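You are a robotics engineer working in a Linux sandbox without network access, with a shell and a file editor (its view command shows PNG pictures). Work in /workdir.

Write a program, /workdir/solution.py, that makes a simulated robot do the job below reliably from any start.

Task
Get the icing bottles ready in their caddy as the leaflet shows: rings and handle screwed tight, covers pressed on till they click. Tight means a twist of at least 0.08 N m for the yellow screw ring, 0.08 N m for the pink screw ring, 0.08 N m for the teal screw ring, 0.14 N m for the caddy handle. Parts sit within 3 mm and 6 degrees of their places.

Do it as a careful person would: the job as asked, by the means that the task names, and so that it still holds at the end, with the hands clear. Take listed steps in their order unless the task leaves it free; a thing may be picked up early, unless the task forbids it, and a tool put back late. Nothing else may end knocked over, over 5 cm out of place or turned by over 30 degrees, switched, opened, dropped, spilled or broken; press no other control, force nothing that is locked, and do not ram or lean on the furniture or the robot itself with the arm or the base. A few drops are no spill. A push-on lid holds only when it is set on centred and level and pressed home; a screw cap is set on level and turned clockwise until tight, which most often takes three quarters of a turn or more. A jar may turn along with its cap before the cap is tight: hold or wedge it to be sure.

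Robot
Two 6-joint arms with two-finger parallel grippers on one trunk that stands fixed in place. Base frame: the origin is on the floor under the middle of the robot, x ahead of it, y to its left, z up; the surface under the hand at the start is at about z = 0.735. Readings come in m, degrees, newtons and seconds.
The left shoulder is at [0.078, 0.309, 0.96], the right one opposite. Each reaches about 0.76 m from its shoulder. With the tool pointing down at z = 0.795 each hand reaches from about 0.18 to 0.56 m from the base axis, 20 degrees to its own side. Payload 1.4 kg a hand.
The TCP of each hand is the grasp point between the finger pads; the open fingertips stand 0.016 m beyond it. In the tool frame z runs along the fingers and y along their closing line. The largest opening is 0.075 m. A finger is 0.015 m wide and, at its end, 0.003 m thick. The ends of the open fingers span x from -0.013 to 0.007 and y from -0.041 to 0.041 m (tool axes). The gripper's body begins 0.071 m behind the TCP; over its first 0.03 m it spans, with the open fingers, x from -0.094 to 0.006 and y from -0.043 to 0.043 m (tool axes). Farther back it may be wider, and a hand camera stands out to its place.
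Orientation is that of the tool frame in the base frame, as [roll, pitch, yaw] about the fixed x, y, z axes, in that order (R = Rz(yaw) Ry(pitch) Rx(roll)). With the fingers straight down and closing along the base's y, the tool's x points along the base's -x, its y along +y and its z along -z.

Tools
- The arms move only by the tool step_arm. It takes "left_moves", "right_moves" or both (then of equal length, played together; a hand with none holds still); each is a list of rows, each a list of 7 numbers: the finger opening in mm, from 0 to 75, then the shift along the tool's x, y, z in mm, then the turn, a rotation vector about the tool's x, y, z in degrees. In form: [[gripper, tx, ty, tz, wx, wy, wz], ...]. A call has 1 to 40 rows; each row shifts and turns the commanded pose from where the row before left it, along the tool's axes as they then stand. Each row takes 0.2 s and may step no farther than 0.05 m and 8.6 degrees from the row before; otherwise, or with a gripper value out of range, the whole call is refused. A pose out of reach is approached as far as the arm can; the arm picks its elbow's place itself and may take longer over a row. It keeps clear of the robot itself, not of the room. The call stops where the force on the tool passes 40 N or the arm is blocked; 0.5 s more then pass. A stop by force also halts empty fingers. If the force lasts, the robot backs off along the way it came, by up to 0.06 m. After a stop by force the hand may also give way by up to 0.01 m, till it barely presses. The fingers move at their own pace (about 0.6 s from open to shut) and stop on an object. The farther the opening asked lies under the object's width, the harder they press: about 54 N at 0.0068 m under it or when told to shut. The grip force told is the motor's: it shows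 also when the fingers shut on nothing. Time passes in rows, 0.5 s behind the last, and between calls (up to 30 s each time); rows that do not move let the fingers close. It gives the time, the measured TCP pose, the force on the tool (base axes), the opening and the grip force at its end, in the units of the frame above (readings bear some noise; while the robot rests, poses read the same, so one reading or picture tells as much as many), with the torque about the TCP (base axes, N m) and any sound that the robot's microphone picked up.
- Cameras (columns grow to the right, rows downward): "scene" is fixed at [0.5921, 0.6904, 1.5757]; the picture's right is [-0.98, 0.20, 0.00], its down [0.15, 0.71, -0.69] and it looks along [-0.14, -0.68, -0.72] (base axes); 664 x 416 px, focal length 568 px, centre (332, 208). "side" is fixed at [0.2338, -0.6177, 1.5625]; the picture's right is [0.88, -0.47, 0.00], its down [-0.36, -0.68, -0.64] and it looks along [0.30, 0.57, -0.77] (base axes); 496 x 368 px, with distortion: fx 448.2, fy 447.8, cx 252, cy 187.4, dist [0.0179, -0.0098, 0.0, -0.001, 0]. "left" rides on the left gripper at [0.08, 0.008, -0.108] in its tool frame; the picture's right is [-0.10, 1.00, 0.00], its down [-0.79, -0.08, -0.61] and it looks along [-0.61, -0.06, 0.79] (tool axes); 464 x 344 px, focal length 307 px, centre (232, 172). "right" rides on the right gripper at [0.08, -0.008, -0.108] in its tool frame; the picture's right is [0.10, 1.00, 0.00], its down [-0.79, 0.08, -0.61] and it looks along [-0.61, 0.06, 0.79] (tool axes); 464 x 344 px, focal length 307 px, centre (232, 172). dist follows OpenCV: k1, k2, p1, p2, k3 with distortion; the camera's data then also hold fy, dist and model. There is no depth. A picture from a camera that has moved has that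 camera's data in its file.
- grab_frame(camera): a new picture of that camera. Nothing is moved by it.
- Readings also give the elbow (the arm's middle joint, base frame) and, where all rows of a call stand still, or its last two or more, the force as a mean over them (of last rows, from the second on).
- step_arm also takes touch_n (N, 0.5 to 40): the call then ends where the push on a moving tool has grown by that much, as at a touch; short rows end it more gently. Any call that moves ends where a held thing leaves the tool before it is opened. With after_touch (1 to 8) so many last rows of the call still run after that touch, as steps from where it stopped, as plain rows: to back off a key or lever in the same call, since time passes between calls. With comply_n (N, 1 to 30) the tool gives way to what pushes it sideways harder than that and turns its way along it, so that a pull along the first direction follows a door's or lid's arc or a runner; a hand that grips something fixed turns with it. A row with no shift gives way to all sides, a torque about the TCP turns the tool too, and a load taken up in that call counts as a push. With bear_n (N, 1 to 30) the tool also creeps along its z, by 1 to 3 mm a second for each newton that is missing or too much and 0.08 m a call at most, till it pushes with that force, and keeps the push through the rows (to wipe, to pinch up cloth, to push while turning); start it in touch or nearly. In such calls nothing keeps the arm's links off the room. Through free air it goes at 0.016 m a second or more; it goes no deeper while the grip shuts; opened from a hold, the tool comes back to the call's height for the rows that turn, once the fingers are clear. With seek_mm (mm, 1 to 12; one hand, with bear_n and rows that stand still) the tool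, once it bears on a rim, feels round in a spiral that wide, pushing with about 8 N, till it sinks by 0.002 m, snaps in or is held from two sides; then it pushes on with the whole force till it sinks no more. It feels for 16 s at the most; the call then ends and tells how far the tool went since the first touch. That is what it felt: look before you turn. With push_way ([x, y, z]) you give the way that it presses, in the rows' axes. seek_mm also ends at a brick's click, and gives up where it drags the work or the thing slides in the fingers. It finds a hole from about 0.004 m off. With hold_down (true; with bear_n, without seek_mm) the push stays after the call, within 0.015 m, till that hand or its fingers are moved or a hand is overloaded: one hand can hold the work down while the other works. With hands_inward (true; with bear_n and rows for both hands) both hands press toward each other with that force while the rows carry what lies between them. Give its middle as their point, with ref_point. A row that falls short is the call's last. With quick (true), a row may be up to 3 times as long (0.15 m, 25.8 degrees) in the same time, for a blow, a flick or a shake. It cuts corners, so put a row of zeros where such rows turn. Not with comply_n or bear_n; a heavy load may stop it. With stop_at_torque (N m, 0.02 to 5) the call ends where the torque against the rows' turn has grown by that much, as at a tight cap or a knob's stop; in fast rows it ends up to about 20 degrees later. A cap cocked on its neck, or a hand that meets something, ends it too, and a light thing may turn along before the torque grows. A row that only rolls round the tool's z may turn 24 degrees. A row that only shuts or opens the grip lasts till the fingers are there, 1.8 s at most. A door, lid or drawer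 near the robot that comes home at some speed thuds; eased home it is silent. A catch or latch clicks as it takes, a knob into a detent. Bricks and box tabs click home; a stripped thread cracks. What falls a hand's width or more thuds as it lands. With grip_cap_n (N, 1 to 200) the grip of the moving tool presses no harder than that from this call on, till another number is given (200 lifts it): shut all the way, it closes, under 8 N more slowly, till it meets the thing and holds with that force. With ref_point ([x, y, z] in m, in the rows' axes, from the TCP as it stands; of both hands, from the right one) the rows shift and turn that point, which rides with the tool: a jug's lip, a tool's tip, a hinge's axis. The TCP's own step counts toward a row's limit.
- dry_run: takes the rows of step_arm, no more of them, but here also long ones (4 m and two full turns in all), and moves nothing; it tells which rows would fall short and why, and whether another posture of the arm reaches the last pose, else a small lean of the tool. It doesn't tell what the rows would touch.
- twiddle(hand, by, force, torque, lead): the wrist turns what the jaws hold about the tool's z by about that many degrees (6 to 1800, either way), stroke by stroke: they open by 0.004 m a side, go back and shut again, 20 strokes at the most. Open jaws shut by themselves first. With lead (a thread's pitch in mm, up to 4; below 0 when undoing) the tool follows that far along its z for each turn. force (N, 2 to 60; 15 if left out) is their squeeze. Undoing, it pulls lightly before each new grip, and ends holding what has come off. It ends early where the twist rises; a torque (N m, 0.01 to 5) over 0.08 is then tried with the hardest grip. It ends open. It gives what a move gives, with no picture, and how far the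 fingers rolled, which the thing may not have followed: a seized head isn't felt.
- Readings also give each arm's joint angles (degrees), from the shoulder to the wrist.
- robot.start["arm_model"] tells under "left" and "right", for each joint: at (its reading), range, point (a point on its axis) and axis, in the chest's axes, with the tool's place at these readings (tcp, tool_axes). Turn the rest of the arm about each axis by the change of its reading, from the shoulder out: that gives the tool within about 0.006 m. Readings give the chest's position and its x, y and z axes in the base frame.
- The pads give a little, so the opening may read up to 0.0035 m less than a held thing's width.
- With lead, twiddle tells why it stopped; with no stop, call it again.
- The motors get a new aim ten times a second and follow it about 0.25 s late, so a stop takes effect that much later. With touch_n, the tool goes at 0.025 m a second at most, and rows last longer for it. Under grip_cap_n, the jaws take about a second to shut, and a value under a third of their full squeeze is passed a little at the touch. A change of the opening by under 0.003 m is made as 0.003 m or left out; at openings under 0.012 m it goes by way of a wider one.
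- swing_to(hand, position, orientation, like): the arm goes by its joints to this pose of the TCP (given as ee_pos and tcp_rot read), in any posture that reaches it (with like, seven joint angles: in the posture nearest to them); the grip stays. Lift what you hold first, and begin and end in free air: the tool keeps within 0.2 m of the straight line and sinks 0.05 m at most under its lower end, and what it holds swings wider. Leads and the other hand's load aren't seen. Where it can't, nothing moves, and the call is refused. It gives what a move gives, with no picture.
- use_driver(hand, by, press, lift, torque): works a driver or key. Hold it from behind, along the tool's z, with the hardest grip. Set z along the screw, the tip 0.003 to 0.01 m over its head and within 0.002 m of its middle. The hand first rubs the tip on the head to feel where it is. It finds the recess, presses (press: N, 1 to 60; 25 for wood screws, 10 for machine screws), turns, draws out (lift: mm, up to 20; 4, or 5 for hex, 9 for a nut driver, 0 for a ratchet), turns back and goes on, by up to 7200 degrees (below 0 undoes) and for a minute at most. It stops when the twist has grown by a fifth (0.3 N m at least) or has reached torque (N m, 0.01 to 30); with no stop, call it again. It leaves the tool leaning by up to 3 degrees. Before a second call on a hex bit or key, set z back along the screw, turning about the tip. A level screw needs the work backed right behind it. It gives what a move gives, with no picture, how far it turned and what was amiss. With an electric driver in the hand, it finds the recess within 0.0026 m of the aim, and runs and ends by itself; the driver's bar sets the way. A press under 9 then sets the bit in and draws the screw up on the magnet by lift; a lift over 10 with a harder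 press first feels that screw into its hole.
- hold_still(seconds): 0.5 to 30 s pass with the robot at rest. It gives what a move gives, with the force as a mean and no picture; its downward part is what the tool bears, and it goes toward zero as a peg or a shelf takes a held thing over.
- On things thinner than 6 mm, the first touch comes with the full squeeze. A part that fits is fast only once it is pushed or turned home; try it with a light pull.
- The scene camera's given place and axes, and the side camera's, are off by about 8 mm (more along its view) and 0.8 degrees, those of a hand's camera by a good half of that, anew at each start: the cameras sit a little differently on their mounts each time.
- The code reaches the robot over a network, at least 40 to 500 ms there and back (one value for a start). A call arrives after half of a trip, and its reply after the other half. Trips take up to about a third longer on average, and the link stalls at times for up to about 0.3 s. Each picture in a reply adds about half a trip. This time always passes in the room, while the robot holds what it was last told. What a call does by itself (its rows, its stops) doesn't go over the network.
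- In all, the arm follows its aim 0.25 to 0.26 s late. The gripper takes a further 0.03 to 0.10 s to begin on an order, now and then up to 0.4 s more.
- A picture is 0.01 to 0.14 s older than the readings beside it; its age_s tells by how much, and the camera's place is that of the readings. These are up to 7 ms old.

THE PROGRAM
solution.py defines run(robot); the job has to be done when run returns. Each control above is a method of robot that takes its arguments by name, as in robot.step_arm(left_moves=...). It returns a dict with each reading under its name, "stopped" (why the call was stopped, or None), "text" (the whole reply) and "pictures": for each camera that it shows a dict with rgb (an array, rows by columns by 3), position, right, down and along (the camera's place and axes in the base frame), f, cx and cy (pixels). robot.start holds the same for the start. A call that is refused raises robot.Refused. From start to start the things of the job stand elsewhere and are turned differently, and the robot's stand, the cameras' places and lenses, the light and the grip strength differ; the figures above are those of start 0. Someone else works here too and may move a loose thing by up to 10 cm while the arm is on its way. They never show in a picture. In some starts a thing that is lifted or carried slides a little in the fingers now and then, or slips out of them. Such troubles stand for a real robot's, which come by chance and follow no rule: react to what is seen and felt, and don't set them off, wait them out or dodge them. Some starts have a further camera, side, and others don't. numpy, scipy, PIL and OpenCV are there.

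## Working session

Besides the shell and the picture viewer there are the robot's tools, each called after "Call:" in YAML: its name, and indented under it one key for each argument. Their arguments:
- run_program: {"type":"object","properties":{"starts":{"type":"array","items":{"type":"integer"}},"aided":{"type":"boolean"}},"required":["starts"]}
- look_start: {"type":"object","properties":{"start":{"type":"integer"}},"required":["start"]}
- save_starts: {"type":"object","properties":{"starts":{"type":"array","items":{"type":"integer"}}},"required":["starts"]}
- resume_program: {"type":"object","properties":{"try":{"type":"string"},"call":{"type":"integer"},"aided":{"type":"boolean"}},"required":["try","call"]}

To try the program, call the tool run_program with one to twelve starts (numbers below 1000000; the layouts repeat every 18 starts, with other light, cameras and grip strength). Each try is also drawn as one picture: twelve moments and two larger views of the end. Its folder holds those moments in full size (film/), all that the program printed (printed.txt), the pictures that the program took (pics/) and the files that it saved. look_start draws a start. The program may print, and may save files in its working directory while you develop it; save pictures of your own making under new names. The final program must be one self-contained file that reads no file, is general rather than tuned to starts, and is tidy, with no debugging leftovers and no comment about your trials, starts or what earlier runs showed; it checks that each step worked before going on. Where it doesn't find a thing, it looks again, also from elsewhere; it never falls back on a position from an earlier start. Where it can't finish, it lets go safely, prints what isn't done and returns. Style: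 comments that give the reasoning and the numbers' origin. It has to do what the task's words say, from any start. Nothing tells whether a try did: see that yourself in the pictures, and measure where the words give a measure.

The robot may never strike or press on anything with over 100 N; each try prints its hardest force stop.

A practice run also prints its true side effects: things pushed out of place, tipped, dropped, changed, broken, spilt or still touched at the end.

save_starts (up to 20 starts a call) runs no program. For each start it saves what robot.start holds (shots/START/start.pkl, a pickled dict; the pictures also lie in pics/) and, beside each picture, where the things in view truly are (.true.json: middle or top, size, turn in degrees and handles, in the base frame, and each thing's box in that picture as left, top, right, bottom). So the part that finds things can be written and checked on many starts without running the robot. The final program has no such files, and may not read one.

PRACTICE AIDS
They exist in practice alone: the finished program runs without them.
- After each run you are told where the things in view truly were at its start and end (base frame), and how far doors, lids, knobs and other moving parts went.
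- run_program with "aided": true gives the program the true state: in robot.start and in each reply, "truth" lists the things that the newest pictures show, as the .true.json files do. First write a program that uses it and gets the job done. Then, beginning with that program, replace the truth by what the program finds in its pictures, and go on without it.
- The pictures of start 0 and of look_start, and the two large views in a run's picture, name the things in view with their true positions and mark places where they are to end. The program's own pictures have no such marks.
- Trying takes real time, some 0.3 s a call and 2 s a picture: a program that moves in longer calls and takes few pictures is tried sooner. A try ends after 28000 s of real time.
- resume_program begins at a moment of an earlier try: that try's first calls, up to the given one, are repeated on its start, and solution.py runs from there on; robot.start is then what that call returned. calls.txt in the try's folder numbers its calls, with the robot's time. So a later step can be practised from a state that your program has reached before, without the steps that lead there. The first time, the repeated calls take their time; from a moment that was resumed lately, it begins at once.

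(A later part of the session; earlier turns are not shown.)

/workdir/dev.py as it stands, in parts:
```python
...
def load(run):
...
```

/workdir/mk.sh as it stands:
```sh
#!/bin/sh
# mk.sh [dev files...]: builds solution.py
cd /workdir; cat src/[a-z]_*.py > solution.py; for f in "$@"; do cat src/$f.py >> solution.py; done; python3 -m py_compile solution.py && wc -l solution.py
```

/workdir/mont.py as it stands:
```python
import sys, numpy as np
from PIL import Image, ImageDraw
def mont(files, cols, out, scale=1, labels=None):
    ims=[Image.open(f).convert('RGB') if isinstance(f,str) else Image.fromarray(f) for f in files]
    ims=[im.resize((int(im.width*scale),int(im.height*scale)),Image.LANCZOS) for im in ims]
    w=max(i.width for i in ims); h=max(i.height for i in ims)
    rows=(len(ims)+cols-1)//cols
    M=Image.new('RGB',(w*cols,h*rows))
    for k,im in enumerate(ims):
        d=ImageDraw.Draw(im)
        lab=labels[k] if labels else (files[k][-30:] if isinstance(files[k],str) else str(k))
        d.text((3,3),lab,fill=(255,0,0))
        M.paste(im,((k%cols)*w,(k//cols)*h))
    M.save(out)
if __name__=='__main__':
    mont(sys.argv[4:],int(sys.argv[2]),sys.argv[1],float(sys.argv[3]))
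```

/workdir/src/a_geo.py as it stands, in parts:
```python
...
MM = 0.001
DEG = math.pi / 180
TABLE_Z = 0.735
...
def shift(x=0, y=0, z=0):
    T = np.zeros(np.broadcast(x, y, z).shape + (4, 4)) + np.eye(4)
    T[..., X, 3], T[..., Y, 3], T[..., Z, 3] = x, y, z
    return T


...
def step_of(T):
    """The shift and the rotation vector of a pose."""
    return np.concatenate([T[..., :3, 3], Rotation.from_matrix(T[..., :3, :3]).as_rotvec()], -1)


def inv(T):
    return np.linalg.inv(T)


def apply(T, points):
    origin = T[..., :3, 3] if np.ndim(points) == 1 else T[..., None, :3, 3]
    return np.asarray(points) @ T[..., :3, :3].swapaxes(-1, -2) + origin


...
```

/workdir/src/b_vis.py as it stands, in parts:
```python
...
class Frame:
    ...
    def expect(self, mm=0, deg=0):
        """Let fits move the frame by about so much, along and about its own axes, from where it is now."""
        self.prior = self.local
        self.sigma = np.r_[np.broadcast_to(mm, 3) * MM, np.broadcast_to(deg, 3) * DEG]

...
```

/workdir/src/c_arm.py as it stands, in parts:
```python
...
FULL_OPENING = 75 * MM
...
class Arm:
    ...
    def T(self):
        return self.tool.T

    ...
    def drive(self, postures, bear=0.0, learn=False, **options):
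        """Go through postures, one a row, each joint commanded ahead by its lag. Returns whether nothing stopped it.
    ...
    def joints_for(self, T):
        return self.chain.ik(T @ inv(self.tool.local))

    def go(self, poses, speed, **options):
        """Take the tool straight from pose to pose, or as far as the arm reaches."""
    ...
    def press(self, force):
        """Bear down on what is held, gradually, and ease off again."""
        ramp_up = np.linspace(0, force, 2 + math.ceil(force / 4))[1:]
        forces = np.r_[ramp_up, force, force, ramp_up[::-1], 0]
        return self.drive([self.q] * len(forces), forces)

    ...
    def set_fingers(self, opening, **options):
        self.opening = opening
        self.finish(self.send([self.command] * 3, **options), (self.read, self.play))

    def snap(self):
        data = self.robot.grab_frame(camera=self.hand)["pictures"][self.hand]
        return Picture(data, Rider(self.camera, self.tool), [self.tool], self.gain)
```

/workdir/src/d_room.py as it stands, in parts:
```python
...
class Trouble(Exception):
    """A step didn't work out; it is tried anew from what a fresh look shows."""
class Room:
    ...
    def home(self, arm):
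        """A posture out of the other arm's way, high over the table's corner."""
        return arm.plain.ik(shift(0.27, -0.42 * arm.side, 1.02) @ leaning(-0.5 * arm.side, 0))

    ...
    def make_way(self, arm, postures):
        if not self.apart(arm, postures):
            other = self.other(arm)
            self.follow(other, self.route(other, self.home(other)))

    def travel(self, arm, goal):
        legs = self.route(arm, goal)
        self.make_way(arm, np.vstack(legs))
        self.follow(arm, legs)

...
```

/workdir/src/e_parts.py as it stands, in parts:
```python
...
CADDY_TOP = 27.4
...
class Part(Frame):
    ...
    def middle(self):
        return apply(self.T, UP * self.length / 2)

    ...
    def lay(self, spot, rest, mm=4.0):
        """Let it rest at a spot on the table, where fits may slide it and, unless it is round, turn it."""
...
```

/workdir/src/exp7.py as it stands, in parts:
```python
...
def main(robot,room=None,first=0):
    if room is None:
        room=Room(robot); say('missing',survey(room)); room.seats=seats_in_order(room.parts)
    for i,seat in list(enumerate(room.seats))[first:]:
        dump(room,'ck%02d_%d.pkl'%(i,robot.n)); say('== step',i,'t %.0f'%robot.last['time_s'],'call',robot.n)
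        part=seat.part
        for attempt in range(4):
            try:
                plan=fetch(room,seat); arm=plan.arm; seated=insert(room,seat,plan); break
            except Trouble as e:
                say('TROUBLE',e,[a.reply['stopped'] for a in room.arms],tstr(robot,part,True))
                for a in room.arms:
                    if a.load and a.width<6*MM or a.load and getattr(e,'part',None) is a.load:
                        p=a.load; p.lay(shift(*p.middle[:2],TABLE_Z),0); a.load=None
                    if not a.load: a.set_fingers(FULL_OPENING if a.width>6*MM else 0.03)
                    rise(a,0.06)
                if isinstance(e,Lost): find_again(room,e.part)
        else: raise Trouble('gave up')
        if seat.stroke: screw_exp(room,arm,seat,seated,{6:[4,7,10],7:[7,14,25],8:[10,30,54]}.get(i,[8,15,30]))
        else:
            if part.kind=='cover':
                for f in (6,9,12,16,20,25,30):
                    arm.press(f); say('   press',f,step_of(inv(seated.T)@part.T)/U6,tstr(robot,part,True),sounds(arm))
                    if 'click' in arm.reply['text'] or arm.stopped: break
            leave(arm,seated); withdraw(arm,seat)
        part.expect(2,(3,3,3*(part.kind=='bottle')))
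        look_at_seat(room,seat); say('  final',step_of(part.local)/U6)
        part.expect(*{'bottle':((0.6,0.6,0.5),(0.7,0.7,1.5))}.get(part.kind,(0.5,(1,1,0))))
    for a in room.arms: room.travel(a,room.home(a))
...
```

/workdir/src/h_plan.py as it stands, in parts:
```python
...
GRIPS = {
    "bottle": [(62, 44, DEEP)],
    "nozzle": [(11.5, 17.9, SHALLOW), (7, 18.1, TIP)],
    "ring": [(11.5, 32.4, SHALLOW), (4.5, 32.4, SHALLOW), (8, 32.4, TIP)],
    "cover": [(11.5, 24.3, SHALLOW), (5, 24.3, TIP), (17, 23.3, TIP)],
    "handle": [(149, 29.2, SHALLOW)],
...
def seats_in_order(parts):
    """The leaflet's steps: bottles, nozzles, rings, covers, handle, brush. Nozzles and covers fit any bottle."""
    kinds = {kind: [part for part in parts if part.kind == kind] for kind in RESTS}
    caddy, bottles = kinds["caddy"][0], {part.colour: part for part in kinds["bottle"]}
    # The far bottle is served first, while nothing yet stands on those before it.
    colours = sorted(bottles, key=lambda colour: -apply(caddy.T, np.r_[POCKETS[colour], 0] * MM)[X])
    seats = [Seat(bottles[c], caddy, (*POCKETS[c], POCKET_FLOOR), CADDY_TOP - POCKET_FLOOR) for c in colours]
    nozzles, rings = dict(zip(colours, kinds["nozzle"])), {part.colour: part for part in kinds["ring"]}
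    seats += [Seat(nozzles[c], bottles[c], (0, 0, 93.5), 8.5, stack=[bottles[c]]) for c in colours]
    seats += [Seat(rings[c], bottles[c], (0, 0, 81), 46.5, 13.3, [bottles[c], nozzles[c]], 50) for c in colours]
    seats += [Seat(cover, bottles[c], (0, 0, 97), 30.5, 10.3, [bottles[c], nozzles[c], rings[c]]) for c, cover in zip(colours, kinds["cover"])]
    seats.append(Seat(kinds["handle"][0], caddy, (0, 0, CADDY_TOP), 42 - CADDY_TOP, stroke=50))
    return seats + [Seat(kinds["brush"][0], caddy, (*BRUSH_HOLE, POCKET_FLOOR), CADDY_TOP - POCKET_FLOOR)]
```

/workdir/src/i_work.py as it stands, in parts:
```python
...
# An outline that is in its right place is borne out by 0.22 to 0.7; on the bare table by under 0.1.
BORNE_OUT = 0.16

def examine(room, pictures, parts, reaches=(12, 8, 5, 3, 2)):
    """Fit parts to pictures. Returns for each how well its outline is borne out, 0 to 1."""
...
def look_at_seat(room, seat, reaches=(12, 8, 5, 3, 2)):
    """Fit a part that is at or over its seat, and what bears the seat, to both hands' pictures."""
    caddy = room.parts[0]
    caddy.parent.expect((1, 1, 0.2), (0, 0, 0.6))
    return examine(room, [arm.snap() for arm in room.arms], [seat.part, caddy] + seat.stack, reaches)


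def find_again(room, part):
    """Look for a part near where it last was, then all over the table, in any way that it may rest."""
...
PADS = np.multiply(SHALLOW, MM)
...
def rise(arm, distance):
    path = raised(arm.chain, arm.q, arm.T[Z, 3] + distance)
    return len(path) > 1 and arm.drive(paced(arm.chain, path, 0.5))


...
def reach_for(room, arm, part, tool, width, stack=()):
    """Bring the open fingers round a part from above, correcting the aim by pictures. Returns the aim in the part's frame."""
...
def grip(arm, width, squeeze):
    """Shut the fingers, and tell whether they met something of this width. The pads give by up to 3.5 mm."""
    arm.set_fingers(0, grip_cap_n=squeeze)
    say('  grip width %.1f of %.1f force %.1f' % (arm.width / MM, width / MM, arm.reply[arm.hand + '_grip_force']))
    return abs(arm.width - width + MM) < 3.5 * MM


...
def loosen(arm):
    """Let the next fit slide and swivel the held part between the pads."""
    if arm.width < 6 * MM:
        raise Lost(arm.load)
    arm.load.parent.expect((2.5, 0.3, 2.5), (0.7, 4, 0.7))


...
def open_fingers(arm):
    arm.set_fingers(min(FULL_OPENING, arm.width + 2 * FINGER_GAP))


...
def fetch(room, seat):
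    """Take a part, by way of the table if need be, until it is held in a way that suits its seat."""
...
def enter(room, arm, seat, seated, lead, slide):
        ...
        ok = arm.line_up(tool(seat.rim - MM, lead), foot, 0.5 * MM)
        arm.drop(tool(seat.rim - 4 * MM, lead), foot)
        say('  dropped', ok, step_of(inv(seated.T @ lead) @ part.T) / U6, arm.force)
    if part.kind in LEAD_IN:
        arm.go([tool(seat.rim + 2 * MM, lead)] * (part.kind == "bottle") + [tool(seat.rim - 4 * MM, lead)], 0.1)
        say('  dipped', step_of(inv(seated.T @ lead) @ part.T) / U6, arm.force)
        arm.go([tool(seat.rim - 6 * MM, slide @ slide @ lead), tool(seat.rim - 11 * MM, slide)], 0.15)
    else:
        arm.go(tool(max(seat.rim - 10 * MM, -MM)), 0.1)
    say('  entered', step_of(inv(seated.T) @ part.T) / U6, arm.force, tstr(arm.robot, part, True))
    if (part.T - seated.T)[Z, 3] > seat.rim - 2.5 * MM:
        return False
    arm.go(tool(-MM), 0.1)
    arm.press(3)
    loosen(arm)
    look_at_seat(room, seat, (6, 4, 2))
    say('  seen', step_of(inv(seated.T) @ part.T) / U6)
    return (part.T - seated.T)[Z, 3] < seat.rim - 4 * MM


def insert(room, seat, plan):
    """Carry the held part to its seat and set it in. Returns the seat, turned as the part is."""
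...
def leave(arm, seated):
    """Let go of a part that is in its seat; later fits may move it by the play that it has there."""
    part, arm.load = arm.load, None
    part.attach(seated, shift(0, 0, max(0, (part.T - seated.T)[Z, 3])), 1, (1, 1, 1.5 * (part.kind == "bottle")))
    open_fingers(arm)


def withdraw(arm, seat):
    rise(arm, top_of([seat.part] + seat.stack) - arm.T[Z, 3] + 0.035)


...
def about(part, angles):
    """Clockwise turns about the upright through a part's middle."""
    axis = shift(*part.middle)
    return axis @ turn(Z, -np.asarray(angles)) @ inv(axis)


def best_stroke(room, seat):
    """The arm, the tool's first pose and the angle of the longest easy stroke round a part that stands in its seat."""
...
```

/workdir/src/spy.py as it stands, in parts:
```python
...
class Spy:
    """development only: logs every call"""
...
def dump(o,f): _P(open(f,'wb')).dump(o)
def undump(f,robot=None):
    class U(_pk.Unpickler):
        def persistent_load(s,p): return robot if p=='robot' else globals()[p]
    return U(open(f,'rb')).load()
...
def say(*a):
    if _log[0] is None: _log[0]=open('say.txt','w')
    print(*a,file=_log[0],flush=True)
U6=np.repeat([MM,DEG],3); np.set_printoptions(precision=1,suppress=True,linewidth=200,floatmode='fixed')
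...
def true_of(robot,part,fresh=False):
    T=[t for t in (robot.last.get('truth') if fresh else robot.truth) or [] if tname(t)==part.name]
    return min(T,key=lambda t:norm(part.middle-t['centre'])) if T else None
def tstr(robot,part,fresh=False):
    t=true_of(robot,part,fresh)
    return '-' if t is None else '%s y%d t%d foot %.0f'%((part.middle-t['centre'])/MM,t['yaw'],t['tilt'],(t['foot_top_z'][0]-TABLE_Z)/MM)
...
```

View /workdir/start0/pics/000_scene.png

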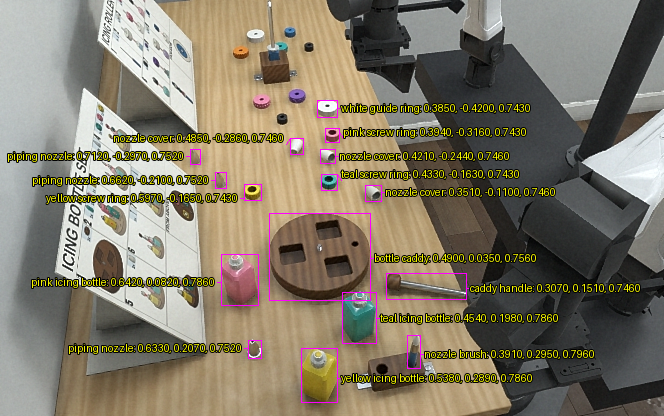

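```bash
cd /workdir; ls runs | tail -12; ls runs/013_start3; grep -v 'fit@' runs/013_start3/say.txt | tail -90 | cut -c1-200; python3 -c "
import json
for t in json.load(open('shots/0/pics/000_scene.true.json')) if 0 else []: pass
"; ls shots/0 shots/0/pics
```

```text
011_start3
011_start4
011_start7
011_start8
012_start0
012_start3
013_start0
013_start10
013_start13
013_start3
013_start5
013_start8
calls.txt
ck00_113.pkl
ck01_144.pkl
ck02_195.pkl
ck03_226.pkl
ck04_258.pkl
ck05_292.pkl
ck06_327.pkl
film
film.png
fits
log.pkl
pics
printed.txt
say.txt
solution.py
  watch d 0.33 angle 68 elev 16 free 21 cost 4.0
  over [-0.7  3.0 16.9 -0.2  0.0 -0.0] grip [ 0.5 -0.0 -0.4  0.1 -0.2 -0.2]
  over [-0.3  1.6  9.4 -0.1  0.0  0.2] grip [ 0.1  0.0 -0.1  0.1 -0.1 -0.1]
  dipped [-2.1  2.4 15.5  0.2 -0.2 -0.0] [ 0.9 -0.1 -0.5]
  entered [ 1.4 -1.5  8.5  0.6  0.3 -0.1] [ 1.7 -1.0 -2.3] [-0.9  1.6 -1.3] y5 t1 foot 18
  seen [-0.5 -2.0 -0.0 -1.3  0.2 -0.3]
  final [-0.5 -0.2 -2.3 -0.4 -0.1  0.3]
== step 3 t 490 call 226
pick nozzle left lean 8 cost 0.6 rest None
  at [-0.0 -0.2  1.0] [-0.2 -0.8  0.5]
  grip width 17.5 of 17.9 force 14.7
  in hand [ 0.2  0.0 -0.3  0.1  1.4  0.0] width 17.5 [ 2.4  0.1 -0.7]
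  watch d 0.30 angle 60 elev 10 free 22 cost 4.3
  over [-2.4  0.6 13.7  1.8  0.3  0.2] grip [-0.1 -0.1  0.3 -0.0 -1.1  0.0]
  over [0.2 1.5 6.9 0.2 0.4 0.0] grip [-0.1 -0.0  0.1  0.0  0.2  0.0]
  dropped True [-0.5  0.5  5.0 -0.0  1.3  0.0] [ 0.7 -0.7  1.4]
  entered [-0.8  0.7  1.7 -0.2  0.4  0.2] [ 1.6 -1.4  0.1] [-1.1  0.9  0.1] y104 t0 foot 102
  seen [-0.5 -1.0  3.1 -0.1  0.2 -0.2]
  final [-0.4  0.2  1.3  1.0  0.3  0.0]
== step 4 t 550 call 258
pick nozzle right lean 0 cost 0.3 rest None
  at [ 0.3 -0.2  1.3] [1.1 0.4 0.4]
  grip width 17.4 of 17.9 force 14.9
  in hand [ 0.3  0.0 -0.5  0.0  0.8  0.0] width 17.4 [ 0.5  0.5 -0.9]
  watch d 0.30 angle 67 elev 10 free 24 cost 4.5
  over [ 3.8  1.1 14.6  0.4 -0.2 -0.7] grip [-0.1  0.0  0.1 -0.1 -0.3 -0.0]
  over [ 0.0 -0.2  8.3 -0.3 -0.0 -0.4] grip [ 0.2 -0.0 -0.1  0.1  0.4  0.0]
  dropped True [ 0.8 -0.2  3.2 -0.4 -1.3 -0.4] [-2.5  0.7 -0.4]
  entered [ 0.0 -0.8  2.4 -0.3 -0.1  0.1] [0.6 0.4 1.9] [-1.3  1.2  0.6] y-92 t1 foot 102
  seen [ 0.5 -0.4  2.6 -0.2  0.2  0.2]
  final [ 0.4  0.0  2.1 -0.9  0.8  0.0]
== step 5 t 624 call 292
pick nozzle left lean 20 cost 0.9 rest None
  at [ 0.2 -0.5  0.5] [-2.1  0.7  0.4]
  grip width 17.4 of 17.9 force 14.6
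  in hand [ 0.0  0.1 -0.6 -0.2  2.0  0.1] width 17.4 [ 1.0 -0.3 -0.3]
  watch d 0.30 angle 96 elev 16 free 19 cost 3.8
  over [-1.4 -2.0 12.8  1.0  1.5 -1.0] grip [-1.2 -0.1  1.9 -0.1  1.6  0.0]
  over [-1.8  1.6  6.6  0.8  1.3  0.2] grip [-0.2 -0.0  0.2 -0.0  1.1 -0.0]
  over [-0.2  0.2  6.8  0.4  0.7  0.3] grip [-0.1 -0.0  0.1 -0.0  0.6 -0.0]
  dropped True [-0.9  0.4  6.9  0.6  1.4  0.3] [-0.5  0.4  0.1]
  entered [-0.3  0.3  2.1 -0.1 -0.1  0.0] [0.0 0.0 0.7] [-1.0 -0.9 -0.8] y164 t5 foot 102
  seen [ 0.5  0.3  1.9  0.3  0.7 -0.2]
  final [-0.1  0.6  1.9  0.3 -0.4  0.0]
== step 6 t 691 call 327
pick pink ring right lean 20 cost 0.9 rest None
  at [-1.1  0.0  0.4] [-1.3  0.5  0.8]
  grip width 32.5 of 32.4 force 16.5
  in hand [-1.0  0.1  1.6 -0.2 -0.6  0.1] width 32.5 [-0.1 -1.4 -0.3]
  watch d 0.30 angle 99 elev 10 free 16 cost 4.5
  over [ 1.0 -2.2 12.2 -1.1 -0.1 -1.2] grip [ 0.6  0.0 -1.2 -0.2  0.4  0.1]
  over [-0.0 -2.5  3.9 -0.9 -0.1  0.1] grip [-0.1  0.0  0.2 -0.2  0.2  0.1]
  on cone [ 0.2  0.5 19.5  0.0 -0.0  0.0] [0.9 0.1 1.0]
  entered [-0.8  1.2 11.6  0.2  0.0  0.0] [0.7 0.2 4.6] [-1.7  1.0 -0.7] y-171 t0 foot 100
  NO ENTRY
  over [ 0.8  0.4  1.1 -2.3  0.2  2.1] grip [-0.1 -0.1  0.4 -0.1  0.3  0.0]
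  over [ 1.5 -3.7 -1.6 -1.2  0.2 -0.3] grip [ 0.2 -0.1 -0.3  0.0  0.1 -0.0]
  over [ 1.5 -4.9  1.3 -1.3 -0.1  0.5] grip [ 0.1  0.0 -0.1  0.0  0.2 -0.0]
  over [ 0.5 -0.3  7.8  0.3  0.4 -0.7] grip [-0.2 -0.1  0.1  0.0 -0.4 -0.0]
  on cone [ 0.2 16.0 30.7  3.5 -0.0 -0.5] [3.4 2.1 3.7]
  entered [-0.2 28.9 25.5  6.7 -0.0  0.2] [3.6 1.3 5.2] [-1.3  0.9 -2.7] y-175 t18 foot 110
  NO ENTRY
TROUBLE the pink ring is not where it was [None, None] [0.8 1.4 1.4] y-175 t18 foot 134
  find pink ring [('0.01', 2, array([734.9, -57.7, 751.2]))]
  find pink ring [('0.09', 2, array([539.2,  38.8, 751.2])), ('0.01', 2, array([768.8, -41.2, 751.3])), ('0.01', 2, array([716.9, -62.8, 751.2]))]
  find pink ring [('0.09', 1, array([ 484.2, -472.9,  743.0])), ('0.09', 2, array([539.2,  38.8, 751.2])), ('0.01', 2, array([768.8, -41.2, 751.3]))]
Traceback (most recent call last):
  File "solution.py", line 1892, in main
    plan=fetch(room,seat); arm=plan.arm; seated=insert(room,seat,plan); break
                                                ~~~~~~^^^^^^^^^^^^^^^^
  File "solution.py", line 1752, in insert
    hover(room, arm, seat, entry)
    ~~~~~^^^^^^^^^^^^^^^^^^^^^^^^
  File "solution.py", line 1700, in hover
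    raise Lost(thing)
<run_path>.Lost: the pink ring is not where it was

During handling of the above exception, another exception occurred:

Traceback (most recent call last):
  File "solution.py", line 1914, in run
    try: main(Spy(robot))
         ~~~~^^^^^^^^^^^^
  File "solution.py", line 1900, in main
    if isinstance(e,Lost): find_again(room,e.part)
                           ~~~~~~~~~~^^^^^^^^^^^^^
  File "solution.py", line 1562, in find_again
    raise Trouble(f"the {part.name} was not found again")
<run_path>.Trouble: the pink ring was not found again

shots/0:
pics
start.pkl

shots/0/pics:
000_left.json
000_left.png
000_left.true.json
000_right.json
000_right.png
000_right.true.json
000_scene.json
000_scene.png
000_scene.true.json
000_side.json
000_side.png
000_side.true.json
```

```bash
cd /workdir; for s in 0 3 5 8 10 13; do ls runs/013_start$s | grep ck | tr '\n' ' '; python3 -c "
from dev import *
L=[x for x in load('013_start$s') if x[0] not in('note','refused')]
print('cpu %.0f'%L[-1][2]['cpu'],'calls',len(L),'t',[x[2]['time_s'] for x in L if 'time_s' in x[2]][-1])"; done; sed -n 325,329p runs/013_start3/calls.txt; python3 -c "
from dev import *
L=[x for x in load('013_start3') if x[0] not in('note','refused')]
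r=L[330][2]; print(L[330][0]); print(r['text'][:900]); print([t for t in r['truth'] if 'ring' in t['name']][:1])"
```

```text
ck00_111.pkl ck01_159.pkl ck02_189.pkl ck03_218.pkl ck04_251.pkl ck05_285.pkl ck06_357.pkl cpu 79 calls 552 t 1025.3
ck00_113.pkl ck01_144.pkl ck02_195.pkl ck03_226.pkl ck04_258.pkl ck05_292.pkl ck06_327.pkl cpu 52 calls 422 t 907.0
ck00_111.pkl ck01_144.pkl ck02_175.pkl ck03_206.pkl ck04_262.pkl ck05_359.pkl ck06_422.pkl cpu 74 calls 680 t 1260.2
ck00_106.pkl ck01_173.pkl ck02_203.pkl ck03_273.pkl ck04_308.pkl ck05_340.pkl ck06_373.pkl cpu 58 calls 482 t 991.5
ck00_115.pkl ck01_142.pkl ck02_173.pkl ck03_205.pkl cpu 46 calls 227 t 439.3
ck00_107.pkl ck01_139.pkl ck02_169.pkl ck03_200.pkl ck04_234.pkl ck05_268.pkl ck06_311.pkl cpu 53 calls 454 t 834.1
325 691.4 s step_arm
326 691.7 s grab_frame
327 692.2 s grab_frame
328 696.6 s step_arm
329 697.0 s grab_frame
step_arm
time_s: 699.2
left_ee_pos: [0.3991, 0.0507, 0.9088]
left_tcp_rot: [178.9, 26.3, 122.0]
left_contact_force: [-0.1, 0.2, 0.2]
left_wrist_torque: [-0.04, -0.03, 0.02]
left_width: 0.0313
left_grip_force: 0.2
left_joint angles: [34.9, 20.5, 0.0, 97.7, 37.0, 81.0, -20.9]
left_elbow: [0.1519, 0.2361, 1.2071]
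right_ee_pos: [0.3034, -0.2638, 0.7652]
right_tcp_rot: [-177.3, 22.1, -90.2]
right_contact_force: [-1.0, -1.0, 0.6]
right_wrist_torque: [-0.01, 0.0, 0.01]
right_width: 0.0475
right_grip_force: 0.0
right_joint angles: [3.5, 14.2, 0.0, 144.4, 16.9, 68.2, -84.9]
right_elbow: [0.1449, -0.295, 1.2161]
right joints allow a turn about the tool's z of: [220.0, -30.0]
chest position: [-0.0001, -0.0001, 0.96]
chest axes: [[1.0, 0.0, 0.0], [0.0, 1.0, 0.0], [0.0, 0.0, 1.0]]
[{'name': 'yellow screw ring', 'centre': [0.496, -0.147, 0.743], 'size': [0.033, 0.033, 0.016], 'yaw': 180.0, 'tilt': 0, 'foot_top_z': [0.735, 0.751]}]
```

```bash
cd /workdir; python3 - <<'E'
import re
p='src/h_plan.py'; s=open(p).read()
s=s.replace("(0, 0, 81), 46.5, 13.3, [bottles[c], nozzles[c]], 50)","(0, 0, 92), 35.5, 2.5, [bottles[c], nozzles[c]], 50)")
s=s.replace("(0, 0, CADDY_TOP), 42 - CADDY_TOP, stroke=50)","(0, 0, 39), 3, stroke=50)")
open(p,'w').write(s)
p='src/i_work.py'; s=open(p).read()
s=s.replace("BORNE_OUT = 0.16","BORNE_OUT = 0.11")
s=s.replace("""    if (part.T - seated.T)[Z, 3] > seat.rim - 2.5 * MM:
        return False
""","""    if seat.stroke:
        arm.press(3)
        loosen(arm)
        look_at_seat(room, seat, (6, 4, 2))
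        say('  seen', step_of(inv(seated.T) @ part.T) / U6, tstr(arm.robot, part, True))
        return True
    if (part.T - seated.T)[Z, 3] > seat.rim - 2.5 * MM:
        return False
""")
s=s.replace("arm.go(tool(max(seat.rim - 10 * MM, -MM)), 0.1)","arm.go(tool(max(seat.rim - 10 * MM, -(1 + 3 * bool(seat.stroke)) * MM)), 0.1)")
open(p,'w').write(s)
E
cat > src/exp8.py <<'E'
def sounds(arm): return {k:v for k,v in arm.reply.items() if not any(w in k for w in ('left','right','chest','truth','text','time_s','pictures')) and v}
def extra(arm): return [l for l in arm.reply['text'].split('\n') if not l.startswith(('left','right','chest','time_s'))] or ''
def stroke_log(room,arm,part,angle,step,bear,total):
    robot=arm.robot; T0=arm.T; A=about(part,np.arange(0,angle+1e-6,5*DEG)); n=round(step/5); lag=0
    for k in range(0,len(A)-1,n):
        G=shift(0,0,arm.T[2,3]-T0[2,3])@A[k+1:k+n+1]@T0
        arm.go(G,0.6,bear=bear); e=step_of(G[-1]@inv(arm.T))[3:]/DEG; lag=e[2]
        say('   turn %d'%(total+5*min(k+n,len(A)-1)),'lag',e,(G[-1]-arm.T)[:3,3]/MM,'z %.1f'%((arm.T[2,3]-TABLE_Z)/MM),'F',arm.force,'M %.2f'%arm.reply[arm.hand+'_wrist_torque'][2],tstr(robot,part,True),'|',tstr(robot,room.parts[0],True)[-15:],extra(arm))
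    arm.drive([arm.q])
def yaw_of(robot,part):
    t=true_of(robot,part,True); return t['yaw'] if t else 0
def screw_exp(room,arm,seat,seated,squeezes):
    part=seat.part; robot=arm.robot
    room.make_way(arm,arm.joints_for(about(part,np.linspace(0,seat.stroke,4))@arm.T))
    arm.snap(); stroke_log(room,arm,part,seat.stroke,25,3,0); total=50
    leave(arm,seated); withdraw(arm,seat)
    arm,tool,angle=best_stroke(room,seat); width=GRIPS[part.kind][0][1]*MM
    room.make_way(arm,arm.joints_for(about(part,np.linspace(0,angle,8))@tool))
    reach_for(room,arm,part,tool,width,seat.stack); dump(room,'screw_%d.pkl'%robot.n); z0=arm.T[2,3]
    for s in range(24):
        grip(arm,width,squeezes[0]); y=yaw_of(robot,part); z=arm.T[2,3]
        stroke_log(room,arm,part,angle,30,2,total); total+=round(angle/DEG)
        got=(y-yaw_of(robot,part))%360
        open_fingers(arm)
        if got<angle/DEG*0.5 or got>300: squeezes=squeezes[1:]; say('  slipped')
        if not squeezes: break
        part.expect(2,(1,1,0)); examine(room,[arm.snap()],[part],(6,4,2)); say('  part',step_of(part.local)/U6)
        t=true_of(robot,part,True); tool=shift(0,0,t['foot_top_z'][0]+GRIPS[part.kind][0][0]*MM-apply(tool,PADS)[2])@tool
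        arm.go(about(part,np.linspace(angle,0,12)[1:])@tool,0.8,learn=True); say('  back',(tool-arm.T)[:3,3]/MM)
    withdraw(arm,seat)
def main(robot,room,order,ladders):
    for i in order:
        seat=room.seats[i]
        dump(room,'ck%02d_%d.pkl'%(i,robot.n)); say('== step',i,'t %.0f'%robot.last['time_s'],'call',robot.n)
        part=seat.part
        if part.kind=='cover':
            t=true_of(robot,seat.stack[2]); z=(t['foot_top_z'][1]-seat.parent.T[2,3]) if t else 0.097
            say('cover seat z',z/MM); seat.depth=0.1275-z; seat.local=shift(0,0,z)
        for attempt in range(4):
            try:
                plan=fetch(room,seat); arm=plan.arm; seated=insert(room,seat,plan); break
            except Trouble as e:
                say('TROUBLE',e,[a.reply['stopped'] for a in room.arms],tstr(robot,part,True))
                for a in room.arms:
                    if a.load and a.width<6*MM or a.load and getattr(e,'part',None) is a.load:
                        p=a.load; p.lay(shift(*p.middle[:2],TABLE_Z),0); a.load=None
                    if not a.load: a.set_fingers(FULL_OPENING if a.width>6*MM else 0.03)
                    rise(a,0.03)
                if isinstance(e,Lost): find_again(room,e.part)
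        else: raise Trouble('gave up')
        if seat.stroke: screw_exp(room,arm,seat,seated,ladders[i])
        else:
            if part.kind=='cover':
                for f in (6,9,12,16,20,25,30):
                    arm.press(f); say('   press',f,step_of(inv(seated.T)@part.T)/U6,tstr(robot,part,True),extra(arm))
                    if 'click' in arm.reply['text'] or arm.stopped: break
            leave(arm,seated); withdraw(arm,seat)
        part.expect(2,(3,3,3*(part.kind=='bottle')))
        look_at_seat(room,seat); say('  final',step_of(part.local)/U6,tstr(robot,part,True))
        part.expect(*{'bottle':((0.6,0.6,0.5),(0.7,0.7,1.5))}.get(part.kind,(0.5,(1,1,0))))
    for a in room.arms: room.travel(a,room.home(a))
def run(robot):
    import glob
    try:
        robot=Spy(robot); start=int(_os.getcwd().split('start')[-1].split('_')[0])
        room=undump(glob.glob('/workdir/runs/013_start%d/ck06_*'%start)[0],robot); room.seats=seats_in_order(room.parts)
        if start==3: main(robot,room,[6,9,7,10,8,11,12,13],{6:[4,7,10],7:[7,14,25],8:[10,30,54],12:[8,15,30]})
        else: main(robot,room,[12,13,6,9,7,10,8,11],{6:[6,10,20],7:[10,25,54],8:[15,30,54],12:[5,8,15,30]})
    except Exception as e: say(_tb.format_exc()); print(repr(e))
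E
./mk.sh spy exp8
```

```text
1931 solution.py
```

Call:
resume_program:
  try: "013_start3"
  call: 327
  aided: true

```text
start 3: the program ran to its end; ended at 2808 s after 781 calls; force stops 0; side effects: none; picture: runs/014_start3/film.png
truly, at the start (base frame, m): bottle caddy middle [0.427, 0.005, 0.756], turned -85.0 degrees; yellow icing bottle middle [0.338, 0.195, 0.786], turned -12.0 degrees; piping nozzle middle [0.494, 0.18, 0.752], turned 108.0 degrees; pink icing bottle middle [0.271, 0.083, 0.786], turned 63.0 degrees; piping nozzle middle [0.519, -0.311, 0.752], turned 51.0 degrees; teal icing bottle middle [0.418, 0.198, 0.786], turned 119.0 degrees; piping nozzle middle [0.564, 0.107, 0.752], turned -172.0 degrees; nozzle brush middle [0.341, 0.295, 0.796], turned -90.0 degrees; yellow screw ring middle [0.496, -0.147, 0.743], turned 180.0 degrees; nozzle cover middle [0.608, -0.079, 0.746], turned -95.0 degrees; pink screw ring middle [0.307, -0.264, 0.743], turned -118.0 degrees; nozzle cover middle [0.413, -0.181, 0.746], turned 24.0 degrees; teal screw ring middle [0.283, -0.072, 0.743], turned -73.0 degrees; nozzle cover middle [0.361, -0.177, 0.746], turned -4.0 degrees; caddy handle middle [0.604, 0.203, 0.747], turned 119.0 degrees; white guide ring middle [0.335, -0.42, 0.743], turned -90.0 degrees
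truly, at the end (base frame, m): bottle caddy middle [0.427, 0.006, 0.756], turned -85.0 degrees; yellow icing bottle middle [0.397, 0.048, 0.794], turned 5.0 degrees; piping nozzle middle [0.479, 0.01, 0.854], turned 107.0 degrees; pink icing bottle middle [0.479, 0.01, 0.794], turned -175.0 degrees; teal icing bottle middle [0.405, -0.042, 0.794], turned 4.0 degrees; piping nozzle middle [0.397, 0.048, 0.854], turned 167.0 degrees; nozzle brush middle [0.341, 0.295, 0.796], turned -90.0 degrees; yellow screw ring middle [0.397, 0.048, 0.834], turned 65.0 degrees; nozzle cover middle [0.479, 0.01, 0.858], turned -2.0 degrees; pink screw ring middle [0.479, 0.01, 0.834], turned -55.0 degrees; nozzle cover middle [0.405, -0.042, 0.858], turned 161.0 degrees; teal screw ring middle [0.405, -0.042, 0.834], turned -23.0 degrees; nozzle cover middle [0.397, 0.048, 0.86], turned 97.0 degrees; caddy handle middle [0.604, 0.203, 0.747], turned 119.0 degrees; black spacer middle [0.45, -0.4, 0.743], turned -90.0 degrees; white guide ring middle [0.335, -0.42, 0.743], turned -90.0 degrees
Trouble('gave up')
```

Call:
resume_program:
  try: "013_start13"
  call: 311
  aided: true

```text
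start 13: the program ran to its end; ended at 1566 s after 488 calls; force stops 5, the hardest at 50 N; side effects: piping brush is still touched; picture: runs/015_start13/film.png
truly, at the start (base frame, m): bottle caddy middle [0.493, 0.149, 0.756], turned -85.0 degrees; yellow icing bottle middle [0.356, 0.292, 0.786], turned 11.0 degrees; piping nozzle middle [0.328, 0.094, 0.752], turned 116.0 degrees; pink icing bottle middle [0.319, 0.193, 0.786], turned 111.0 degrees; piping nozzle middle [0.359, -0.011, 0.752], turned 169.0 degrees; teal icing bottle middle [0.322, 0.45, 0.786], turned -26.0 degrees; piping nozzle middle [0.636, 0.193, 0.752], turned 47.0 degrees; nozzle brush middle [0.391, 0.395, 0.796], turned -90.0 degrees; yellow screw ring middle [0.51, -0.247, 0.743], turned 89.0 degrees; nozzle cover middle [0.46, -0.051, 0.746], turned -99.0 degrees; pink screw ring middle [0.527, -0.15, 0.743], turned -3.0 degrees; nozzle cover middle [0.46, -0.102, 0.746], turned 147.0 degrees; teal screw ring middle [0.606, -0.115, 0.743], turned 8.0 degrees; nozzle cover middle [0.365, -0.175, 0.746], turned -14.0 degrees; caddy handle middle [0.65, 0.314, 0.747], turned 7.0 degrees; white guide ring middle [0.385, -0.32, 0.743], turned -90.0 degrees
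truly, at the end (base frame, m): bottle caddy middle [0.487, 0.155, 0.756], turned -95.0 degrees; yellow icing bottle middle [0.465, 0.202, 0.794], turned 176.0 degrees; piping nozzle middle [0.458, 0.112, 0.854], turned 92.0 degrees; pink icing bottle middle [0.538, 0.15, 0.794], turned -94.0 degrees; piping nozzle middle [0.538, 0.151, 0.854], turned 35.0 degrees; teal icing bottle middle [0.457, 0.112, 0.794], turned -5.0 degrees; piping nozzle middle [0.466, 0.202, 0.854], turned 102.0 degrees; nozzle brush middle [0.342, 0.254, 0.989], turned 38.0 degrees; yellow screw ring middle [0.51, -0.247, 0.743], turned 89.0 degrees; nozzle cover middle [0.46, -0.051, 0.746], turned -99.0 degrees; pink screw ring middle [0.527, -0.15, 0.743], turned -3.0 degrees; nozzle cover middle [0.46, -0.102, 0.746], turned 147.0 degrees; teal screw ring middle [0.606, -0.115, 0.743], turned 8.0 degrees; nozzle cover middle [0.365, -0.175, 0.746], turned -14.0 degrees; caddy handle middle [0.487, 0.155, 0.847], turned 164.0 degrees; white guide ring middle [0.385, -0.32, 0.743], turned -90.0 degrees
Trouble('gave up')
```

```bash
cd /workdir; grep -v 'fit@' runs/014_start3/say.txt | sed -n 1,75p | cut -c1-190
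```

```text
== step 6 t 692 call 0
pick pink ring right lean 20 cost 0.9 rest None
  at [0.4 0.4 1.1] [-0.3 -0.4  0.3]
  grip width 32.5 of 32.4 force 16.0
  in hand [-0.9  0.1  1.4 -0.1 -0.4  0.0] width 32.5 [ 0.4  0.5 -1.0]
  watch d 0.30 angle 92 elev 10 free 15 cost 4.7
  over [ 0.1 -3.0  9.4 -1.2 -0.1 -0.4] grip [ 0.3  0.0 -0.4 -0.0  0.2  0.0]
  on cone [-0.4 -1.9  3.8 -0.3 -0.0 -0.0] [ 0.4 -0.6  0.3]
  entered [-0.3 -0.0  0.9  0.0 -0.0  0.0] [0.5 1.2 1.3] [-1.9  0.5 -2.4] y-161 t0 foot 102
  seen [ 0.2 -0.1  1.9  0.5  0.1  0.1] [-1.8  0.5 -1.5] y-161 t0 foot 102
   turn 25 lag [ 0.4 -0.5 -0.3] [0.7 0.1 2.2] z 118.3 F [-0.7 -0.3  2.5] M 0.06 [-2.6  1.3 -1.7] y174 t0 foot 100 |  y-85 t0 foot 0 
   turn 50 lag [ 0.1 -0.2 -0.7] [1.0 0.0 0.4] z 118.0 F [-0.9 -0.9  1.2] M 0.05 [-1.9  1.5 -2.1] y150 t0 foot 100 |  y-85 t0 foot 0 
  stroke plan left lean 25 angle 120 cost 1.5
  at [-0.2 -0.3 -3.7] [-0.5  0.5 -0.6]
  grip width 32.9 of 32.4 force 5.9
   turn 80 lag [ 0.1  0.3 -0.5] [ 0.6 -0.1  0.8] z 121.4 F [ 0.8 -1.1  1.3] M 0.05 [-1.7  0.8 -1.2] y120 t0 foot 100 |  y-85 t0 foot 0 
   turn 110 lag [ 0.2  0.2 -0.5] [ 0.7 -0.1  0.5] z 120.9 F [-1.1  0.4 -0.9] M 0.07 [-1.7  0.8 -1.2] y90 t0 foot 100 |  y-85 t0 foot 0 
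   turn 140 lag [ 0.2  0.0 -0.4] [ 0.6  0.3 -0.8] z 121.7 F [-1.9  1.2  0.7] M 0.05 [-1.7  0.8 -1.2] y60 t0 foot 100 |  y-85 t0 foot 0 
   turn 170 lag [-0.0 -0.2 -0.5] [0.0 0.7 0.0] z 121.6 F [ 1.8 -1.5  3.0] M 0.03 [-1.7  0.8 -1.2] y31 t0 foot 100 |  y-85 t0 foot 0 
  part [ 0.1  0.1 -0.1  0.3 -0.2 -0.0]
  back [-0.6  2.5 -3.2]
  grip width 32.9 of 32.4 force 5.2
   turn 200 lag [-0.3  0.1 -0.5] [ 1.5 -1.0  1.9] z 121.1 F [ 0.0 -0.5  0.4] M 0.03 [-1.3  0.6 -0.5] y3 t0 foot 99 |  y-85 t0 foot 0 
   turn 230 lag [ 0.0  0.1 -0.2] [ 1.5 -1.3  0.0] z 121.0 F [ 1.2 -0.7  0.8] M 0.07 [-1.3  0.6 -0.5] y-27 t0 foot 99 |  y-85 t0 foot 0 
   turn 260 lag [-0.0 -0.0 -0.4] [ 0.4 -0.7 -0.4] z 121.4 F [-2.4  1.3  1.2] M 0.05 [-1.3  0.6 -0.5] y-57 t0 foot 99 |  y-85 t0 foot 0 
   turn 290 lag [-0.2  0.2 -0.5] [-0.4 -0.3  0.2] z 121.1 F [-2.6  1.5  0.0] M 0.02 [-1.3  0.6 -0.5] y-86 t0 foot 99 |  y-85 t0 foot 0 
  part [ 0.1 -0.1 -1.8  0.3 -0.1  0.0]
  back [-0.8  0.0 -0.7]
  grip width 32.5 of 32.4 force 5.9
   turn 320 lag [-0.0 -0.1 -0.4] [ 1.0 -0.4  1.4] z 118.2 F [ 2.1 -1.9  1.0] M 0.04 [-1.6  0.6 -2.3] y-116 t0 foot 99 |  y-85 t0 foot 0 
   turn 350 lag [ 0.1  0.0 -0.5] [ 1.4 -0.6 -0.0] z 118.2 F [ 0.9 -1.2  1.9] M 0.03 [-1.6  0.6 -2.3] y-146 t0 foot 99 |  y-85 t0 foot 0 
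   turn 380 lag [-0.0 -0.1 -0.5] [ 1.1 -0.5 -0.5] z 118.6 F [-1.9  0.4  1.0] M 0.08 [-1.6  0.6 -2.3] y-175 t0 foot 98 |  y-85 t0 foot 0 
   turn 410 lag [ 0.0 -0.1 -0.5] [ 0.8 -0.1  0.2] z 118.4 F [-1.0  0.7  1.7] M 0.04 [-1.6  0.6 -1.3] y155 t0 foot 98 |  y-85 t0 foot 0 
  part [-0.0  0.2 -0.7  0.4  0.0  0.0]
  back [ 0.4 -1.3  0.4]
  grip width 32.4 of 32.4 force 5.6
   turn 440 lag [ 0.2  0.2 -0.2] [0.8 1.4 1.3] z 115.7 F [ 0.4 -0.1  0.9] M 0.04 [-1.3  1.2 -0.1] y127 t0 foot 98 |  y-85 t0 foot 0 
   turn 470 lag [ 0.6 -0.0 -0.3] [ 1.7  0.8 -0.0] z 115.8 F [-0.8 -0.7 -0.4] M 0.07 [-1.3  0.2 -0.1] y97 t0 foot 98 |  y-85 t0 foot 0 
   turn 500 lag [-0.1 -0.5 -0.3] [ 1.9  1.2 -0.6] z 116.3 F [-1.2 -0.4  1.6] M 0.05 [-1.3  1.2 -0.1] y68 t0 foot 98 |  y-85 t0 foot 0 
   turn 530 lag [-0.0 -0.5 -0.5] [1.9 0.6 0.2] z 116.1 F [-0.9  0.3  0.7] M 0.05 [-1.3  1.2 -0.1] y38 t0 foot 98 |  y-85 t0 foot 0 
  part [ 0.0  0.2 -1.3  0.2  0.2  0.0]
  back [-0.1  0.2 -0.5]
  grip width 32.1 of 32.4 force 5.3
   turn 560 lag [-0.1  0.1 -0.4] [1.0 0.1 1.5] z 117.0 F [-0.4 -1.0  1.1] M 0.07 [-1.0  1.1 -0.8] y10 t0 foot 98 |  y-85 t0 foot 0 
   turn 590 lag [ 0.2  0.0 -0.4] [1.2 0.2 0.6] z 116.4 F [-0.8 -0.7  1.1] M 0.04 [-1.0  1.1  0.2] y-20 t0 foot 97 |  y-85 t0 foot 0 
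   turn 620 lag [ 0.1 -0.3 -0.5] [ 0.9  0.7 -0.6] z 117.0 F [-1.4 -0.6  1.4] M 0.02 [-1.0  1.1  0.2] y-49 t0 foot 97 |  y-85 t0 foot 0 
   turn 650 lag [-0.2 -0.3 -0.4] [0.8 0.7 0.0] z 116.9 F [ 1.3 -1.1  2.6] M 0.02 [-1.0  1.1  0.2] y-79 t0 foot 97 |  y-85 t0 foot 0 
  part [-0.0 -0.1 -2.5 -0.1  0.4  0.0]
  back [-0.3  0.0 -0.3]
  grip width 31.9 of 32.4 force 5.7
   turn 680 lag [-0.1  0.1 -0.4] [1.0 0.0 1.1] z 116.0 F [ 0.6 -0.8  1.0] M 0.02 [-1.3  0.8 -1.0] y-109 t0 foot 97 |  y-85 t0 foot 0 
   turn 710 lag [-0.2 -0.2 -0.5] [1.2 0.3 0.1] z 116.0 F [ 1.7 -1.1  1.4] M 0.05 [-1.3  0.8 -1.0] y-139 t0 foot 97 |  y-85 t0 foot 0 
   turn 740 lag [-0.1 -0.2 -0.5] [ 0.9  0.2 -0.7] z 116.6 F [ 1.3 -0.6  2.9] M 0.07 [-1.3  0.8 -1.0] y-169 t0 foot 97 |  y-85 t0 foot 0 
   turn 770 lag [-0.2 -0.3 -0.3] [0.6 0.4 0.2] z 116.4 F [ 1.9 -0.3  2.9] M 0.03 [-1.3  0.8 -0.0] y161 t0 foot 96 |  y-85 t0 foot 0 
  part [ 0.2 -0.4 -3.3 -0.1  0.4  0.0]
  back [1.1 0.9 1.3]
  grip width 32.1 of 32.4 force 5.7
   turn 800 lag [-0.2 -0.4 -0.4] [ 1.2 -0.2  1.0] z 113.6 F [ 2.4 -2.9  2.3] M 0.01 [-1.5  0.2 -0.8] y131 t0 foot 96 |  y-85 t0 foot 0 
   turn 830 lag [-0.0 -0.1 -0.6] [ 2.0 -0.8  0.2] z 113.3 F [0.1 0.2 0.7] M 0.03 [-1.5  0.2 -0.8] y101 t0 foot 96 |  y-85 t0 foot 0 
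   turn 860 lag [-0.2 -0.3 -0.5] [ 1.7 -1.2 -0.6] z 113.9 F [-0.7  0.1  1.2] M 0.05 [-1.5  0.2 -0.8] y71 t0 foot 96 |  y-85 t0 foot 0 
   turn 890 lag [-0.2 -0.3 -0.5] [ 1.3 -0.6  0.1] z 113.8 F [0.4 0.0 2.4] M 0.05 [-1.5  0.2 -0.8] y41 t0 foot 96 |  y-85 t0 foot 0 
  part [ 0.3 -0.7 -2.9 -0.2  0.6  0.0]
  back [-0.5 -1.3 -1.3]
  grip width 32.1 of 32.4 force 5.7
   turn 920 lag [-0.0 -0.2 -0.2] [1.9 0.3 1.2] z 115.7 F [ 0.3 -1.3  1.5] M 0.02 [-1.6 -1.1 -0.3] y12 t0 foot 96 |  y-85 t0 foot 0 
   turn 950 lag [-0.0 -0.2 -0.4] [ 2.5 -0.7  0.3] z 115.5 F [-0.4 -1.4  0.5] M 0.06 [-1.6 -0.1 -0.3] y-18 t0 foot 96 |  y-85 t0 foot 0 
   turn 980 lag [-0.4 -0.5 -0.6] [ 2.5 -1.0 -0.7] z 116.1 F [-2.8  2.1  1.8] M 0.02 [-1.6 -0.1  0.7] y-48 t0 foot 95 |  y-85 t0 foot 0 
   turn 1010 lag [-0.5 -0.4 -0.5] [ 1.4 -1.9  0.1] z 116.0 F [-2.9  0.0  1.9] M 0.06 [-1.6 -0.1  0.7] y-78 t0 foot 95 |  y-85 t0 foot 0 
  part [-0.1 -0.5 -4.2 -0.4  0.7  0.0]
  back [ 0.2  0.7 -1.0]
  grip width 32.1 of 32.4 force 6.0
   turn 1040 lag [ 0.0 -0.0 -0.2] [ 0.5 -0.4  1.2] z 114.4 F [ 0.9 -0.7  0.6] M 0.09 [-1.6  0.9 -0.8] y-108 t0 foot 95 |  y-85 t0 foot 0 
   turn 1070 lag [ 0.0 -0.0 -0.5] [ 1.2 -0.2 -0.0] z 114.4 F [ 1.0 -0.7  2.1] M 0.04 [-1.6  0.9 -0.8] y-138 t0 foot 95 |  y-85 t0 foot 0 
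   turn 1100 lag [ 0.1  0.0 -0.5] [ 0.8 -0.3 -0.5] z 114.9 F [-1.1  0.3  1.5] M 0.08 [-1.6  0.9 -0.8] y-168 t0 foot 95 |  y-85 t0 foot 0 
   turn 1130 lag [-0.0 -0.2 -0.4] [-0.1 -0.1  0.0] z 114.9 F [-2.2  1.4  0.6] M 0.07 [-1.6  0.9 -0.8] y162 t0 foot 95 |  y-85 t0 foot 0 
```

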